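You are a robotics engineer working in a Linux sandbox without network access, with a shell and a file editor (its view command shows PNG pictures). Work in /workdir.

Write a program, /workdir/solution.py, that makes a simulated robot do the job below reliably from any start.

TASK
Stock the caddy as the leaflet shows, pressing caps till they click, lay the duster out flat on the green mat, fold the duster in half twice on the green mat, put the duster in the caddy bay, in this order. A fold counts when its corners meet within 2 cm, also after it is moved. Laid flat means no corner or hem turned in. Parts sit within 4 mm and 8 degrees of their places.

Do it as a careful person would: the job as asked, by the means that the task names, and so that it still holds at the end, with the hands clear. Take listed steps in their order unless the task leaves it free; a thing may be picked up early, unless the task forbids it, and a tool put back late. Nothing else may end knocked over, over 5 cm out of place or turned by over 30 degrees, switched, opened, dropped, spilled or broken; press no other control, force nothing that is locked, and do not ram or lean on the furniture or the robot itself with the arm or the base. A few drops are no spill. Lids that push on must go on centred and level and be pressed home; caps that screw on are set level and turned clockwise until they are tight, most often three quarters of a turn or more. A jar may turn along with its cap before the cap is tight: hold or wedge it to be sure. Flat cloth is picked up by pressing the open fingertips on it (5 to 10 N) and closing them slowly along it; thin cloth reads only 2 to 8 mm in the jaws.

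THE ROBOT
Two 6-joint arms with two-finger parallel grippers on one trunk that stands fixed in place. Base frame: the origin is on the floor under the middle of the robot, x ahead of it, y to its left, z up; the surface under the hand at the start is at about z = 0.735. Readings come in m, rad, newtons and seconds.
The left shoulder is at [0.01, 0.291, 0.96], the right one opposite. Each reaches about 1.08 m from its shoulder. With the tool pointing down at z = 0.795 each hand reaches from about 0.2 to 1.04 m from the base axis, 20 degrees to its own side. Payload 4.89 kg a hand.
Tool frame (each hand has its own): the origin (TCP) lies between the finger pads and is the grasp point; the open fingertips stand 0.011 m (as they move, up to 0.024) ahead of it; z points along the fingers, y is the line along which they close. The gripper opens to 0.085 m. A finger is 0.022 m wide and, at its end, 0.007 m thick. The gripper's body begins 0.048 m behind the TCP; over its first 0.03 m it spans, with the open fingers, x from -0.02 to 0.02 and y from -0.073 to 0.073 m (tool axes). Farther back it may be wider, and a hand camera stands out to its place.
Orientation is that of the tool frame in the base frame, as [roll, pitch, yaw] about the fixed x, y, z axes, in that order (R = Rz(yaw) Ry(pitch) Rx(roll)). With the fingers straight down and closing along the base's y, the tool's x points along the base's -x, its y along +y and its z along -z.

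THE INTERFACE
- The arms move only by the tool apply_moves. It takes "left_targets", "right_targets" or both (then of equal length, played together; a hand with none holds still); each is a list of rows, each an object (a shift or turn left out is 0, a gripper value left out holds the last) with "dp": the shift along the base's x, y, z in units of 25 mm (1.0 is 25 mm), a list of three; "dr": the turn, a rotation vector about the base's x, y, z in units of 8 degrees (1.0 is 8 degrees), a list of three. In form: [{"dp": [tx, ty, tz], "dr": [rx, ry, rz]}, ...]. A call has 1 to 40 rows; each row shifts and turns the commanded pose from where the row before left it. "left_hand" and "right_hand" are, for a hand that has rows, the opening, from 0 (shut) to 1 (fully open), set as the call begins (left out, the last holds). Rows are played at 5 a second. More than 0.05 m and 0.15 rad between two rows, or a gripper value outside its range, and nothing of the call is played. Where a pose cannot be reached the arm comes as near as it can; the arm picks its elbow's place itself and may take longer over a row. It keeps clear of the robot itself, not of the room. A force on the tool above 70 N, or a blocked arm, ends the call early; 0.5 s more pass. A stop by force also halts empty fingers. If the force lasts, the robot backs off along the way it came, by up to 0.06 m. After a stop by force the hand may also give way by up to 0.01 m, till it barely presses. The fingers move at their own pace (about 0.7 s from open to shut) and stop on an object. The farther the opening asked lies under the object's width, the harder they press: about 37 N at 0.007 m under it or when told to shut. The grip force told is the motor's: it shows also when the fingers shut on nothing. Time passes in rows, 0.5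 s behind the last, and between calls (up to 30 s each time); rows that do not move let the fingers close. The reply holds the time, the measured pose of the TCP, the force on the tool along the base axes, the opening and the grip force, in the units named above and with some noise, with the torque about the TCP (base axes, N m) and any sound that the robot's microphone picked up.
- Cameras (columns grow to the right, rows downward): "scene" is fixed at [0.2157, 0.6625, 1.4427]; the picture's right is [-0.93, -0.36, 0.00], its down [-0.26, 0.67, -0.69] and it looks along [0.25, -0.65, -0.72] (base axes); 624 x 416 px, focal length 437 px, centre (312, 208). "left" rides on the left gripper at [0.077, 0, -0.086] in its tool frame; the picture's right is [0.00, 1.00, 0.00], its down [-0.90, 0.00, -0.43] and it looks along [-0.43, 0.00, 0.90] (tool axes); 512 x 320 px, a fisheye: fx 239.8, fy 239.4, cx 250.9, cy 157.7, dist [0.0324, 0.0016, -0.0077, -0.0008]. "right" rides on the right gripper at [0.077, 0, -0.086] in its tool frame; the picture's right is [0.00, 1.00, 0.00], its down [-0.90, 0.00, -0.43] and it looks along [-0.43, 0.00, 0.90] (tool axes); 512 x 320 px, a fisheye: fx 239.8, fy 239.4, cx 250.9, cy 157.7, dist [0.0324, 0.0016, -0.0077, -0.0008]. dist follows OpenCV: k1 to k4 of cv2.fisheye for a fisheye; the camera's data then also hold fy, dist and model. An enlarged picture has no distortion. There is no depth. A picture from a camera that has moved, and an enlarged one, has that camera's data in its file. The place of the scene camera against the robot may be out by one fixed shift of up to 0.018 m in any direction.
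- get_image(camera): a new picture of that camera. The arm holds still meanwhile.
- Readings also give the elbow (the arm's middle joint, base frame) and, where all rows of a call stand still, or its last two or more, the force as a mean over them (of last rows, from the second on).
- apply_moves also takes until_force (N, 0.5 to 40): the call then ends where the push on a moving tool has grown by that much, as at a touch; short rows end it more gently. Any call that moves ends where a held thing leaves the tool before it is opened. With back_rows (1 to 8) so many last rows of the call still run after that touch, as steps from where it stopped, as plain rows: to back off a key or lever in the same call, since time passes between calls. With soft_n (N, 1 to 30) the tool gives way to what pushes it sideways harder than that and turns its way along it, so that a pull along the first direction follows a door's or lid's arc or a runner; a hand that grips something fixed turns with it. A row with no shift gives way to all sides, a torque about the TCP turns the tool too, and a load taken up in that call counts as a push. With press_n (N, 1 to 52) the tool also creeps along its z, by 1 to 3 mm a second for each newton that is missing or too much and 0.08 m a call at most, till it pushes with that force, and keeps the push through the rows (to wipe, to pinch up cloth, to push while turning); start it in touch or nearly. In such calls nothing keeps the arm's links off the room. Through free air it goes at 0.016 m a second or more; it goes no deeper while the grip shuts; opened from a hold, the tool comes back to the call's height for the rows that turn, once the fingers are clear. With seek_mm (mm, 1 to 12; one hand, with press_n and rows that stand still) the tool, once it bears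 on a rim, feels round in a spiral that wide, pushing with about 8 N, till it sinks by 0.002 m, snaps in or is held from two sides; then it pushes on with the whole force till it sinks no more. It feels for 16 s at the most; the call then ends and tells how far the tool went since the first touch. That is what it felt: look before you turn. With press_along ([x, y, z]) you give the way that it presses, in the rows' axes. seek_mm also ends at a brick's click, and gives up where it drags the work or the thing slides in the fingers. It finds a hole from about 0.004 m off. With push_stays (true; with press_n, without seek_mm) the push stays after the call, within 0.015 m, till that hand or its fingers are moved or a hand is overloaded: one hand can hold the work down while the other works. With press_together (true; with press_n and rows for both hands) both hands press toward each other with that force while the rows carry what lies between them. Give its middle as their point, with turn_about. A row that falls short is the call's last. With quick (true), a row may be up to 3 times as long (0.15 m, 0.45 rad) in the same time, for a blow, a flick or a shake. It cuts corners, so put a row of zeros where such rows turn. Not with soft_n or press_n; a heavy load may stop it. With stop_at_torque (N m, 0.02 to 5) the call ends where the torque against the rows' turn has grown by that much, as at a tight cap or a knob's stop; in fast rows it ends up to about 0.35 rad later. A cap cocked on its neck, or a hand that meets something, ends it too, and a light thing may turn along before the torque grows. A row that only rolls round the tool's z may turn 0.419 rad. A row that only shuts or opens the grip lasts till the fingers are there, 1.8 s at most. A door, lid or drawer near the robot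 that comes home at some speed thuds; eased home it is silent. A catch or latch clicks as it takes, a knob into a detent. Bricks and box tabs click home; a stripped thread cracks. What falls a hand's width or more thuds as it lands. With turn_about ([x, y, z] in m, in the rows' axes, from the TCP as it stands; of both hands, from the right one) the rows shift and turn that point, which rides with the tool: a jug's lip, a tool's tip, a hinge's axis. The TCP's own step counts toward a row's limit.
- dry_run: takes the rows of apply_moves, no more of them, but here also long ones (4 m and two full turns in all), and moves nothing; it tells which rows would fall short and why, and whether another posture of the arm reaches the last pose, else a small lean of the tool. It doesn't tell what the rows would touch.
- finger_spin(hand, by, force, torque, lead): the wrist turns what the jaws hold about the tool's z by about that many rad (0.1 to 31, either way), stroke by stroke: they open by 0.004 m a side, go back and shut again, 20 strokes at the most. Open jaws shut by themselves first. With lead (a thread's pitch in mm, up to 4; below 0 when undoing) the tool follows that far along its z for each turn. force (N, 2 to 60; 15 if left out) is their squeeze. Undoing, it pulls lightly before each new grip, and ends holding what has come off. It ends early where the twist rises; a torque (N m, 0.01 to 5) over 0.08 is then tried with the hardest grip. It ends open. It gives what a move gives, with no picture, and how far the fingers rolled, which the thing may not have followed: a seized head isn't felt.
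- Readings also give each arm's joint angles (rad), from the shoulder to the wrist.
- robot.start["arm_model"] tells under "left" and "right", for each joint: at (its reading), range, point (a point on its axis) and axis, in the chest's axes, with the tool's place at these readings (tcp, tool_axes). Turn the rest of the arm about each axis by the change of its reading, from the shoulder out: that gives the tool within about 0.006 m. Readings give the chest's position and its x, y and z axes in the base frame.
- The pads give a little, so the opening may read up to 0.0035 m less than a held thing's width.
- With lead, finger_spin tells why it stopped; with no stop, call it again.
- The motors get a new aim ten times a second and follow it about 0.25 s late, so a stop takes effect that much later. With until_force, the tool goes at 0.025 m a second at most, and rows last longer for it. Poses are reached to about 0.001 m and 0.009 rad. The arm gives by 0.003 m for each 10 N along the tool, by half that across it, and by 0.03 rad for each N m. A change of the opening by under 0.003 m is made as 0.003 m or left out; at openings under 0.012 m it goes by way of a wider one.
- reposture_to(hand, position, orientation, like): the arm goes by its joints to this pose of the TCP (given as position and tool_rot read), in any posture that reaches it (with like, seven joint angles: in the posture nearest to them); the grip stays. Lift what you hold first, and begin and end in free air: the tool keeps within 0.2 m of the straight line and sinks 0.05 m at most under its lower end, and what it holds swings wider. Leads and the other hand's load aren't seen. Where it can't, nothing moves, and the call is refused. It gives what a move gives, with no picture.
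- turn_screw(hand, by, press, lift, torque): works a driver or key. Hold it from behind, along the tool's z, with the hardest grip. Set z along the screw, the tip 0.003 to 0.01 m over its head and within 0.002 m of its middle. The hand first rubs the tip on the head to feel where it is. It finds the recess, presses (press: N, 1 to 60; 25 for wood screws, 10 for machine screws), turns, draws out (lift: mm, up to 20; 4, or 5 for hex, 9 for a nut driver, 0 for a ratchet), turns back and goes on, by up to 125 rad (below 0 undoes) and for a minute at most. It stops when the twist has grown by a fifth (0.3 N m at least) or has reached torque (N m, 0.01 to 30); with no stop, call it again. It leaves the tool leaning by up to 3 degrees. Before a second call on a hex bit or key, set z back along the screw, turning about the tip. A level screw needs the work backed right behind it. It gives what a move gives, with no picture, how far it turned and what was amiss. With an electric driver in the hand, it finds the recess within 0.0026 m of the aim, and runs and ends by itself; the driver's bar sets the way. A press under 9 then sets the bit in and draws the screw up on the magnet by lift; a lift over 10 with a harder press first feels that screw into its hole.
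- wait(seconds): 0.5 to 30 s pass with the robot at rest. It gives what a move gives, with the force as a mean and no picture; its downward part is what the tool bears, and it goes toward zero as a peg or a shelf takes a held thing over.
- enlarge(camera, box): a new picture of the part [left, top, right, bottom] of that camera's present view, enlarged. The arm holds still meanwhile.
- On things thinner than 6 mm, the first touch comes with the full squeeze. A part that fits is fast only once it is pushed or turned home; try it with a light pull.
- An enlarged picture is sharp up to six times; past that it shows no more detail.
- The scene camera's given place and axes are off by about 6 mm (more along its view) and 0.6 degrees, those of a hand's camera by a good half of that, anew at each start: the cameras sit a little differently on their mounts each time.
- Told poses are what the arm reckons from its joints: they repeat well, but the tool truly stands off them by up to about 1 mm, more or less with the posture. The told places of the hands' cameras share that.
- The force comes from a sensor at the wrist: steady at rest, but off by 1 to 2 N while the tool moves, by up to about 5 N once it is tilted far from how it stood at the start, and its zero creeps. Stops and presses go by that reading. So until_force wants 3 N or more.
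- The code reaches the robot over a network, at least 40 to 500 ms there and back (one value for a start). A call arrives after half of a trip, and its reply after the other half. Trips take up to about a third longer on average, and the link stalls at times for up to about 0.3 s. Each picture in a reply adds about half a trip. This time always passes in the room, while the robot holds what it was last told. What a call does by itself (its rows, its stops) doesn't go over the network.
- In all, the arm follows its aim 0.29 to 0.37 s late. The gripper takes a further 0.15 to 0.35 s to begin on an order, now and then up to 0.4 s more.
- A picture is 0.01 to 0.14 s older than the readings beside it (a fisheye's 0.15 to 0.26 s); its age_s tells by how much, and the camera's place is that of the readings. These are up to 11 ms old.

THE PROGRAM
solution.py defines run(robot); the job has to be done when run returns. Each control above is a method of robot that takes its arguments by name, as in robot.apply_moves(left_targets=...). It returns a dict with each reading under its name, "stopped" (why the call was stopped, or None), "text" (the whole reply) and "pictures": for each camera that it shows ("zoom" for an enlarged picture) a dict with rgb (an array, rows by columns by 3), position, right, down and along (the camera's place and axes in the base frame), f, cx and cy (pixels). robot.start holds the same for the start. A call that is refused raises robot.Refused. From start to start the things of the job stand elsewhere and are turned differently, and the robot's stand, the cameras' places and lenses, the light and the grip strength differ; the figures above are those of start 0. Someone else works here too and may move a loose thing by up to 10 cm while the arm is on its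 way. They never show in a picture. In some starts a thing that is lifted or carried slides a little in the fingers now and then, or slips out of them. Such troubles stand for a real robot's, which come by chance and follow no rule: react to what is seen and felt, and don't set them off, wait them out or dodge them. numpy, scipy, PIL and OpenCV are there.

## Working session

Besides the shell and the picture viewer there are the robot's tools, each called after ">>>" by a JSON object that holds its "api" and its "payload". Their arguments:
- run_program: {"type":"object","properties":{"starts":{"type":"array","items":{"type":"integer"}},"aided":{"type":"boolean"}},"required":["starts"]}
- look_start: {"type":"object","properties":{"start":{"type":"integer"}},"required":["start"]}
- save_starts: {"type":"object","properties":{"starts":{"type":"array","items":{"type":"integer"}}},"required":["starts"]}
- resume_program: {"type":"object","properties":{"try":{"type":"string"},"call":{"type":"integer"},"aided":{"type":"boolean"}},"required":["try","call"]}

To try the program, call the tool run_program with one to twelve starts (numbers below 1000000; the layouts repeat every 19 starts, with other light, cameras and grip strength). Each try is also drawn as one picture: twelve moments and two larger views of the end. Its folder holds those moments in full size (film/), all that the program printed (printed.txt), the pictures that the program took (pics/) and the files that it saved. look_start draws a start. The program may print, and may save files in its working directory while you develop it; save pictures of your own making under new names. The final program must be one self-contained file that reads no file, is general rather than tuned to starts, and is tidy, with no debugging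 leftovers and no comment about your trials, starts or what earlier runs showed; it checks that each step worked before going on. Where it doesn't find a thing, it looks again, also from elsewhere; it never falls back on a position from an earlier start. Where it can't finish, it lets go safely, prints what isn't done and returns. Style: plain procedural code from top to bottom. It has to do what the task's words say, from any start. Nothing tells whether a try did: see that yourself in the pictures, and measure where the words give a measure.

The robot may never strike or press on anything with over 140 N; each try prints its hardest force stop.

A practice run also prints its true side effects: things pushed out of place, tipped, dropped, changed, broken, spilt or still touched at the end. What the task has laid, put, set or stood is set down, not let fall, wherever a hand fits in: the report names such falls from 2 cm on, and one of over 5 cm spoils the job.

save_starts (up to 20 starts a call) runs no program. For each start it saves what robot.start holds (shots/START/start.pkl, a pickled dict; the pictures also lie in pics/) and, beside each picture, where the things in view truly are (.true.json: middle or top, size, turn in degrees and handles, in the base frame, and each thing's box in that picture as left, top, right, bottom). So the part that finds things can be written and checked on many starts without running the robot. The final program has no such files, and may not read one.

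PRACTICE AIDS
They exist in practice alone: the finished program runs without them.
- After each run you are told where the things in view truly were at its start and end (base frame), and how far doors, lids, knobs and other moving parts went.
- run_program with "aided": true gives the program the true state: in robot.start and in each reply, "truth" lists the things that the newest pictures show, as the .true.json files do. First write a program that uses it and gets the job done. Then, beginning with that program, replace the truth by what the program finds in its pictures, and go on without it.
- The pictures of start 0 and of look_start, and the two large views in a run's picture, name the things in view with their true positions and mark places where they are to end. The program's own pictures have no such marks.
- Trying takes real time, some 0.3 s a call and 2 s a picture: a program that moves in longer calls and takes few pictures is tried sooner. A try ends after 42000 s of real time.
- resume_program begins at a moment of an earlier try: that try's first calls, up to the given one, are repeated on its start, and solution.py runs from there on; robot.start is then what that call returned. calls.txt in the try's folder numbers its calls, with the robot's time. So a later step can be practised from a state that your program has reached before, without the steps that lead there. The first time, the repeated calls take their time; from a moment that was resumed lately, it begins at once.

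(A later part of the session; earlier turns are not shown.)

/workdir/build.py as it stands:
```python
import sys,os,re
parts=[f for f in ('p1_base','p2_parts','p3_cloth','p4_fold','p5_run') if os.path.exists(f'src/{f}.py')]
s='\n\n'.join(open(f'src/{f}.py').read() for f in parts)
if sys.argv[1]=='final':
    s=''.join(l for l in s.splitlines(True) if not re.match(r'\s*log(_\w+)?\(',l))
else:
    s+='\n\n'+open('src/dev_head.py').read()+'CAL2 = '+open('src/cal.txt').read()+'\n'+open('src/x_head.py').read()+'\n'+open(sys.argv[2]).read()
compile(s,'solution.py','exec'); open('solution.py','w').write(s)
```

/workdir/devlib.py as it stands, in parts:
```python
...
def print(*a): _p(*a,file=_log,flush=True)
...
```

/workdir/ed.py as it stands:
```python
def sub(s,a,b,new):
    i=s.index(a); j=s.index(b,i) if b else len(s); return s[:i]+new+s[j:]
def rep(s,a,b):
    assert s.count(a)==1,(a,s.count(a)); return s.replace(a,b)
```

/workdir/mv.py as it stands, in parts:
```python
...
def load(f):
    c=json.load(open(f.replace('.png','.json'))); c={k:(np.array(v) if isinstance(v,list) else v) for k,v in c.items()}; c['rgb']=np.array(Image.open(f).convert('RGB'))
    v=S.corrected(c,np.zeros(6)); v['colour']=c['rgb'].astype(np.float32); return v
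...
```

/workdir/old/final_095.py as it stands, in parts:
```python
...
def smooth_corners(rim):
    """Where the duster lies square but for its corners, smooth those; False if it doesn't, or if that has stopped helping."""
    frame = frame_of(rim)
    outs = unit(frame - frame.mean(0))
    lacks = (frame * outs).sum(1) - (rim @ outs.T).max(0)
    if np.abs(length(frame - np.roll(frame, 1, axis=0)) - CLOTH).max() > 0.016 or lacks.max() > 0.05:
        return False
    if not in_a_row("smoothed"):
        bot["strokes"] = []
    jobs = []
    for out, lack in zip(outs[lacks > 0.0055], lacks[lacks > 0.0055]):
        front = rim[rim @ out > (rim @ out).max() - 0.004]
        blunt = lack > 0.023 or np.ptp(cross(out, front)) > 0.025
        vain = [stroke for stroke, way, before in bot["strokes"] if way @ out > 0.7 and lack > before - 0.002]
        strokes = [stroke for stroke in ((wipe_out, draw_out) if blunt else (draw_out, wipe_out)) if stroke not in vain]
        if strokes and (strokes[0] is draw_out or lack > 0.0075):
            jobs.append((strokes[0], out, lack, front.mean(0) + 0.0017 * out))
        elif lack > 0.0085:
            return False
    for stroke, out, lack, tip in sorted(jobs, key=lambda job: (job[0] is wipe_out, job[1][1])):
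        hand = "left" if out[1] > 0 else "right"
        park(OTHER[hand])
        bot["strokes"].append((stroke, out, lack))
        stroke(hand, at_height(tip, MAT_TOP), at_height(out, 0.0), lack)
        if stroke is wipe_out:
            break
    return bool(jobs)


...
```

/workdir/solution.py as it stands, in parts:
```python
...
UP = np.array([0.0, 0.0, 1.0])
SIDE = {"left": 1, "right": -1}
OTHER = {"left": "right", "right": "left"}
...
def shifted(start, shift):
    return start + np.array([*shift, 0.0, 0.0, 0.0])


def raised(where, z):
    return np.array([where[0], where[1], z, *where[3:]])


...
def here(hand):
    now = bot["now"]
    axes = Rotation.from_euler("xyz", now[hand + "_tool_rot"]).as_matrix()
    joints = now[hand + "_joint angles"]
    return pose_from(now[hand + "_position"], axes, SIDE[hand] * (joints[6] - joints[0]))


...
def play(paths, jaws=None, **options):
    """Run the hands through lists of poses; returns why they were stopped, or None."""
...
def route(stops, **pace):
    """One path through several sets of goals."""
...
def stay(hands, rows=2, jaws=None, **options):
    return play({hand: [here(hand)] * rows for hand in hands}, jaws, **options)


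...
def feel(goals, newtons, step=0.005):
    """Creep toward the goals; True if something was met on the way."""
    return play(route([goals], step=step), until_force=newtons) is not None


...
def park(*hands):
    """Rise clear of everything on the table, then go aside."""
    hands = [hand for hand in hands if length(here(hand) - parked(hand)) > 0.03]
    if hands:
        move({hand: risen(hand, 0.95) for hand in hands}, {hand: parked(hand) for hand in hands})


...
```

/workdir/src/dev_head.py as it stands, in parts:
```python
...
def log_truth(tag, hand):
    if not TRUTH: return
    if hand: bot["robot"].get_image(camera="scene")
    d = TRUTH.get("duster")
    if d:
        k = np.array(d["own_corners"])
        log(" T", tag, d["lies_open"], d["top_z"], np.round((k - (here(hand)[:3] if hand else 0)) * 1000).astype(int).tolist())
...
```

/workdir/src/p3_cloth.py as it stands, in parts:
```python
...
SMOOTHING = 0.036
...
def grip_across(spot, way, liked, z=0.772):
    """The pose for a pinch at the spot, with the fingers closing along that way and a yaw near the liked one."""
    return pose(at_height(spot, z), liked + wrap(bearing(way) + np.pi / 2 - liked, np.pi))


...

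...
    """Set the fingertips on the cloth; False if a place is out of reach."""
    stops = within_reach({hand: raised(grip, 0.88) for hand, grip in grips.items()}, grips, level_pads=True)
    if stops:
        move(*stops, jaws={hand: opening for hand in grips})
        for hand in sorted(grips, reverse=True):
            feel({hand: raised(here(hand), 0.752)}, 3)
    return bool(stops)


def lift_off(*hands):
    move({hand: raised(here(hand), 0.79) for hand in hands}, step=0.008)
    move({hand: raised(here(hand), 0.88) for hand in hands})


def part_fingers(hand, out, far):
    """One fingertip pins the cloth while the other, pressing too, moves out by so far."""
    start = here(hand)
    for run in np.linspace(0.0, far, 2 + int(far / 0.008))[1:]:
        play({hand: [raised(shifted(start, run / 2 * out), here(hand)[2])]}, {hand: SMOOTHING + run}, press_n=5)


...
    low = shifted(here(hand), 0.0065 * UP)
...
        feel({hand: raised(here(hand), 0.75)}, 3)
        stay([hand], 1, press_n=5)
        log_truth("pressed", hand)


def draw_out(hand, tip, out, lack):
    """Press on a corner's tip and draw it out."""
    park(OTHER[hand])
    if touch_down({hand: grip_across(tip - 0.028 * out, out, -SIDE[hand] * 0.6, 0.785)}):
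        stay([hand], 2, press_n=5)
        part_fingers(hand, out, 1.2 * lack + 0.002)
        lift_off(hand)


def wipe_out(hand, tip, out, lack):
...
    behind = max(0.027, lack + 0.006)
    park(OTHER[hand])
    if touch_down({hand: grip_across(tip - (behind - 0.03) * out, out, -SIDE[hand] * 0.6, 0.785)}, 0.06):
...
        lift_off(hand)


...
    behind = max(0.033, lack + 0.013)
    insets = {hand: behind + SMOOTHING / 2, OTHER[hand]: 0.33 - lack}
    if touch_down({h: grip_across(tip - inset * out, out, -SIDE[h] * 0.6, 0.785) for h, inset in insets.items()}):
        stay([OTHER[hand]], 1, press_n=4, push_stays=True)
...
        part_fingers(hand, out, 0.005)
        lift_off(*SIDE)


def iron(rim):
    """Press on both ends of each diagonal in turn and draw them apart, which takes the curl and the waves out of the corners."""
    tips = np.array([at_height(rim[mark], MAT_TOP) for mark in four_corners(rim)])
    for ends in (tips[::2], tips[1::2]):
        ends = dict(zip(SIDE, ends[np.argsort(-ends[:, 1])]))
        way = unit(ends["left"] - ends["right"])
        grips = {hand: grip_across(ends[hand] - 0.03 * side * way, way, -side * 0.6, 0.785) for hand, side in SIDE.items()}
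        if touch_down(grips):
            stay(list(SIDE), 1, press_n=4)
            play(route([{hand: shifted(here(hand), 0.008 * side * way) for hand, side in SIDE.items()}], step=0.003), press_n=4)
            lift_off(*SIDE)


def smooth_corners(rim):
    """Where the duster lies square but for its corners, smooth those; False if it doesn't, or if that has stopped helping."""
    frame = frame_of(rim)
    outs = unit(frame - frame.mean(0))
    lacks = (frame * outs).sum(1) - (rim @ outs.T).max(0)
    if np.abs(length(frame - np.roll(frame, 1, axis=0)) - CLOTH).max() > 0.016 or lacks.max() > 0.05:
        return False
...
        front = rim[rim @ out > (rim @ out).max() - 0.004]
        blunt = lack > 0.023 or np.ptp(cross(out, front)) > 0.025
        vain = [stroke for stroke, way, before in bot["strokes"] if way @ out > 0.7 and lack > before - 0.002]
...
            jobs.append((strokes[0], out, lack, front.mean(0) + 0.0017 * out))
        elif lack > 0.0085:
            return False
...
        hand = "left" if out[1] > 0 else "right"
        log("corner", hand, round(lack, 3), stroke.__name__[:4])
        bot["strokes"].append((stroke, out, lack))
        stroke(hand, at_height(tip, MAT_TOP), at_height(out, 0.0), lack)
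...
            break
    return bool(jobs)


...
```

```bash
cd /workdir; cat runs/101*/log.txt | sed 's/np.float64//g' | grep -v "stretched\|span\|folded?" | cut -c1-160
```

```text
[328 w4 c7]  T view 0.99 0.754 [[655, 463, 738], [674, 179, 754], [389, 149, 738], [371, 443, 742]]
[328 w4 c7] LACKS [5. 4. 5. 3.]
[330 w8 c8] corner right 0.005 wipe_out
[345 w43 c17]  T pressed 0.99 0.755 [[-13, 280, -23], [7, -4, -6], [-279, -34, -23], [-296, 260, -19]]
[359 w62 c26]  T view 0.99 0.754 [[655, 463, 738], [676, 178, 754], [389, 149, 738], [372, 443, 742]]
[359 w62 c26] LACKS [4. 4. 4. 4.]
[359 w62 c26] True False
[359 w62 c26] edges [(0.24, [0.65, 0.47], [0.37, 0.44]), (-1.26, [0.37, 0.44], [0.39, 0.15]), (0.55, [0.39, 0.15], [0.68, 0.17]), (1.92, [0.68, 0.17], [0.65, 0.
[359 w62 c27] edge lay flip [(0.8), (2.4)]
[382 w130 c38] pinched ['right', 'left'] [0.0024, 0.0016] [0.764, 0.7655]
[399 w196 c51] pinched ['left'] [0.0027] [0.7652]
[433 w291 c69]  T view 0.99 0.748 [[363, 472, 747], [376, 182, 738], [667, 196, 744], [646, 482, 738]]
[433 w291 c69] LACKS [13.  3.  1.  3.]
[433 w291 c69] False False
[433 w291 c69] corner left 0.013 draw
[453 w323 c83]  T view 0.99 0.747 [[363, 472, 747], [376, 182, 738], [667, 196, 744], [650, 486, 738]]
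[453 w323 c83] LACKS [9. 3. 0. 3.]
[453 w323 c83] False True
[453 w323 c83] corner left 0.009 draw
[470 w355 c96]  T view 0.99 0.747 [[363, 472, 747], [376, 182, 738], [667, 196, 744], [650, 487, 738]]
[470 w355 c96] LACKS [9. 3. 0. 3.]
[470 w355 c96] False True
[470 w355 c96] corner left 0.009 wipe
[484 w391 c105]  T pressed 0.93 0.749 [[-259, -1, -12], [-262, -288, -23], [30, -261, -17], [15, 18, -24]]
[499 w411 c114]  T view 0.93 0.749 [[381, 472, 749], [378, 185, 738], [670, 212, 744], [654, 491, 738]]
[499 w411 c114] LACKS [-4. 10.  2.  3.]
[499 w411 c114] False True
[499 w411 c114] edges [(0.46, [0.65, 0.49], [0.38, 0.48]), (-0.05, [0.38, 0.48], [0.38, 0.18]), (0.44, [0.38, 0.18], [0.67, 0.21]), (0.75, [0.67, 0.21], [0.65, 
[499 w411 c115] edge lay flip [(0.7), (2.4)]
[517 w471 c126] pinched ['right', 'left'] [0.0024, 0.0019] [0.7633, 0.7655]
[551 w574 c144]  T view 1.0 0.75 [[638, 475, 738], [650, 202, 750], [381, 155, 738], [349, 443, 745]]
[551 w574 c144] LACKS [ 1.  1. 20. -1.]
[551 w574 c144] False False
[551 w574 c144] corner right 0.02 wipe
[565 w615 c153]  T pressed 1.0 0.745 [[-9, 274, -23], [27, -16, -22], [-266, -46, -23], [-298, 242, -16]]
[569 w628 c157]  T pressed 1.0 0.745 [[-15, 278, -23], [21, -12, -24], [-272, -42, -23], [-304, 246, -16]]
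[582 w653 c166]  T view 1.0 0.754 [[638, 475, 738], [670, 188, 754], [381, 155, 738], [349, 443, 745]]
[582 w653 c166] LACKS [ 1.  1.  6. -1.]
```

```bash
cd /workdir
python3 - <<'E'
from ed import *
s=open('src/p3_cloth.py').read()
s=sub(s,'def draw_out(','def iron(rim):','''def stroke_and_press(hand, out, runs):
    """Stroke outward just clear of the flat cloth, and press down after each of those runs."""
    low = shifted(here(hand), 0.0065 * UP)
    for run in runs:
        play(route([{hand: raised(here(hand), low[2])}, {hand: shifted(low, run * out)}], step=0.008))
        feel({hand: raised(here(hand), 0.75)}, 3)
        stay([hand], 1, press_n=5)
        log_truth("pressed", hand)


def draw_out(hand, tip, out, lack):
    """Press on a corner's tip and draw it out."""
    park(OTHER[hand])
    if touch_down({hand: grip_across(tip - 0.028 * out, out, -SIDE[hand] * 0.6, 0.785)}):
        stay([hand], 2, press_n=5)
        part_fingers(hand, out, 1.2 * lack + 0.002)
        lift_off(hand)


def wipe_out(hand, tip, out, lack):
    """With the fingers astride a corner that lies turned in, stroke it outward and press it down bit by bit."""
    behind = max(0.027, lack + 0.006)
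    park(OTHER[hand])
    if touch_down({hand: grip_across(tip - (behind - 0.03) * out, out, -SIDE[hand] * 0.6, 0.785)}, 0.06):
        stroke_and_press(hand, out, behind + np.arange(0.0055, max(0.006, lack - 0.002), 0.007))
        lift_off(hand)


def wipe_taut(hand, tip, out, lack):
    """Stroke a stiffly creased corner outward while the other hand keeps the duster from sliding along."""
    behind = max(0.033, lack + 0.013)
    insets = {hand: behind + SMOOTHING / 2, OTHER[hand]: 0.33 - lack}
    if touch_down({h: grip_across(tip - inset * out, out, -SIDE[h] * 0.6, 0.785) for h, inset in insets.items()}):
        stay([OTHER[hand]], 1, press_n=4, push_stays=True)
        stroke_and_press(hand, out, behind + np.arange(0.0035, max(0.004, lack - 0.004), 0.007))
        part_fingers(hand, out, 0.005)
        lift_off(*SIDE)


''')
s=rep(s,'def touch_down(grips):','def touch_down(grips, opening=SMOOTHING):')
s=rep(s,'jaws={hand: SMOOTHING for hand in grips})','jaws={hand: opening for hand in grips})')
s=rep(s,'''    jobs = []
    for out, lack in zip(outs[lacks > 0.0055], lacks[lacks > 0.0055]):''','''    jobs, least = [], {draw_out: 0.0055, wipe_out: 0.0075, wipe_taut: 0.0085}
    for out, lack in zip(outs, lacks):''')
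s=rep(s,'''        strokes = [stroke for stroke in ((wipe_out, draw_out) if blunt else (draw_out, wipe_out)) if stroke not in vain]
        if strokes and (strokes[0] is draw_out or lack > 0.0075):''','''        order = (wipe_out, draw_out, wipe_taut) if blunt else (draw_out, wipe_out, wipe_taut)
        strokes = [stroke for stroke in order if stroke not in vain]
        if strokes and lack > least[strokes[0]]:''')
s=rep(s,'(job[0] is wipe_out, job[1][1])','(job[0] is not draw_out, job[1][1])')
s=rep(s,'if stroke is wipe_out:','if stroke is not draw_out:')
open('src/p3_cloth.py','w').write(s)
E
python3 build.py final; python3 -m pyflakes solution.py 2>&1 | head; diff solution.py old/final_095.py | grep '^<' | cut -c1-150 | tail -32; awk 'length>130' solution.py | wc -l
cat > tflow.py <<'E'
import pickle,numpy as np
G={}; exec(open('solution.py').read(),G)
S=pickle.load(open('seqs.pkl','rb')); b=G['bot']; calls=[]
for n in ('park','stay','play','feel','lift_off'): G[n]=lambda *a,**k:None
G['here']=lambda h:np.array([.5,0,.76,0,0,0.]); G['touch_down']=lambda g,o=.036:calls.append((len(g),o)) or True
G['lay_by_edge']=lambda a,c:calls.append('lay%.0f'%np.degrees(G['bearing'](c['point']-a['point']))) or True
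for q in S[:3]+S[-8:-5]:
    rim=q[-1]['rim']; m=np.array([*rim.mean(0),.737]); b.update(lays=[],strokes=[],mat=dict(middle=m,centre=m,yaw=0.),caddy=G['thing'](G['CADDY'],m-[.07,.44,0],G['spin'](-1.)))
    calls.clear()
    for _ in range(16): b['lays'].append(G['spread'](rim))
    print(q[-1]['L'].round(),calls[:9],[c for c in calls if isinstance(c,str)],G['curls_end_face_up']())
E
python3 tflow.py; cp solution.py old/final_102.py
```

```text
python3.13: No module named pyflakes
< def wipe_taut(hand, tip, out, lack):
<     """Stroke a stiffly creased corner outward while the other hand keeps the duster from sliding along."""
<     behind = max(0.033, lack + 0.013)
<     insets = {hand: behind + SMOOTHING / 2, OTHER[hand]: 0.33 - lack}
<     if touch_down({h: grip_across(tip - inset * out, out, -SIDE[h] * 0.6, 0.785) for h, inset in insets.items()}):
<         stay([OTHER[hand]], 1, press_n=4, push_stays=True)
<         stroke_and_press(hand, out, behind + np.arange(0.0035, max(0.004, lack - 0.004), 0.007))
<         part_fingers(hand, out, 0.005)
<         lift_off(*SIDE)
< 
< 
<         if touch_down(grips):
<     jobs, least = [], {draw_out: 0.0055, wipe_out: 0.0075, wipe_taut: 0.0085}
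<     for out, lack in zip(outs, lacks):
<         order = (wipe_out, draw_out, wipe_taut) if blunt else (draw_out, wipe_out, wipe_taut)
<         strokes = [stroke for stroke in order if stroke not in vain]
<         if strokes and lack > least[strokes[0]]:
<     for stroke, out, lack, tip in sorted(jobs, key=lambda job: (job[0] is not draw_out, job[1][1])):
<         if stroke is not draw_out:
< def curls_end_face_up():
<     """Were the corners that needed smoothing mostly the far left and near right ones, which lie face up in the packet?"""
<     return sum(lack * out[0] * out[1] for _, out, lack in bot["strokes"]) > 0
< 
< 
<     bot["strokes"] = []
<     """Look at the duster, do the step that its state calls for, and so on until it lies neatly folded in the bay.
< 
<     While there is time for another go, a packet needs a margin on the 2 cm, and a new go starts with the curls face down."""
<         choosy = bot["now"]["t"] < PATIENCE - 900
<                 neat = length(tips[:, None] - tips).max() < (0.0175 if choosy else 0.02)
<             elif folded(rim, 0) and on_mat(rim) and not (choosy and "folded" in bot["lays"] and curls_end_face_up()):
<     bot.update(robot=robot, now=robot.start, lens=robot.start["pictures"], survey=[], lays=[], strokes=[], stocked=[], clicks=0,
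0
[16. 12.  1.  4.] [(1, 0.036), (1, 0.06), (1, 0.036), (1, 0.06), (2, 0.036), 'lay-85', (1, 0.036), (1, 0.06), (1, 0.036)] ['lay-85', 'lay-85', 'lay-85', 'lay-85'] False
[ 3.  6. 11. 19.] [(1, 0.036), (1, 0.06), (1, 0.036), (1, 0.06), (1, 0.036), (2, 0.036), 'lay3', (1, 0.036), (1, 0.06)] ['lay3', 'lay3', 'lay3', 'lay3'] False
[11. 17.  2.  3.] [(1, 0.06), (1, 0.036), (1, 0.06), (1, 0.036), (2, 0.036), 'lay-86', (1, 0.06), (1, 0.036), (1, 0.06)] ['lay-86', 'lay-178', 'lay-178', 'lay-86'] False
[ 7. 13.  4.  3.] [(1, 0.036), (1, 0.06), (1, 0.036), (2, 0.036), 'lay-80', (1, 0.036), (1, 0.06), (1, 0.036), (2, 0.036)] ['lay-80', 'lay-173', 'lay-173', 'lay-80'] False
[ 5. 20.  1.  5.] [(1, 0.06), (1, 0.036), (2, 0.036), 'lay-83', (1, 0.06), (1, 0.036), (2, 0.036), 'lay-172', (1, 0.06)] ['lay-83', 'lay-172', 'lay-172', 'lay-83'] False
[ 7. 14.  3.  0.] [(1, 0.036), (1, 0.06), (1, 0.036), (2, 0.036), 'lay-81', (1, 0.036), (1, 0.06), (1, 0.036), (2, 0.036)] ['lay-81', 'lay-175', 'lay-175', 'lay-81'] False
```

```bash
cd /workdir; cmp solution.py old/final_102.py && grep -c "log(" solution.py; grep -n "log" solution.py | head
```

```text
1
440:            view[name] = cv2.morphologyEx(view[name].astype(np.uint8), cv2.MORPH_CLOSE, brush) > 0
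691:    level = np.log(brightness + 10)
```

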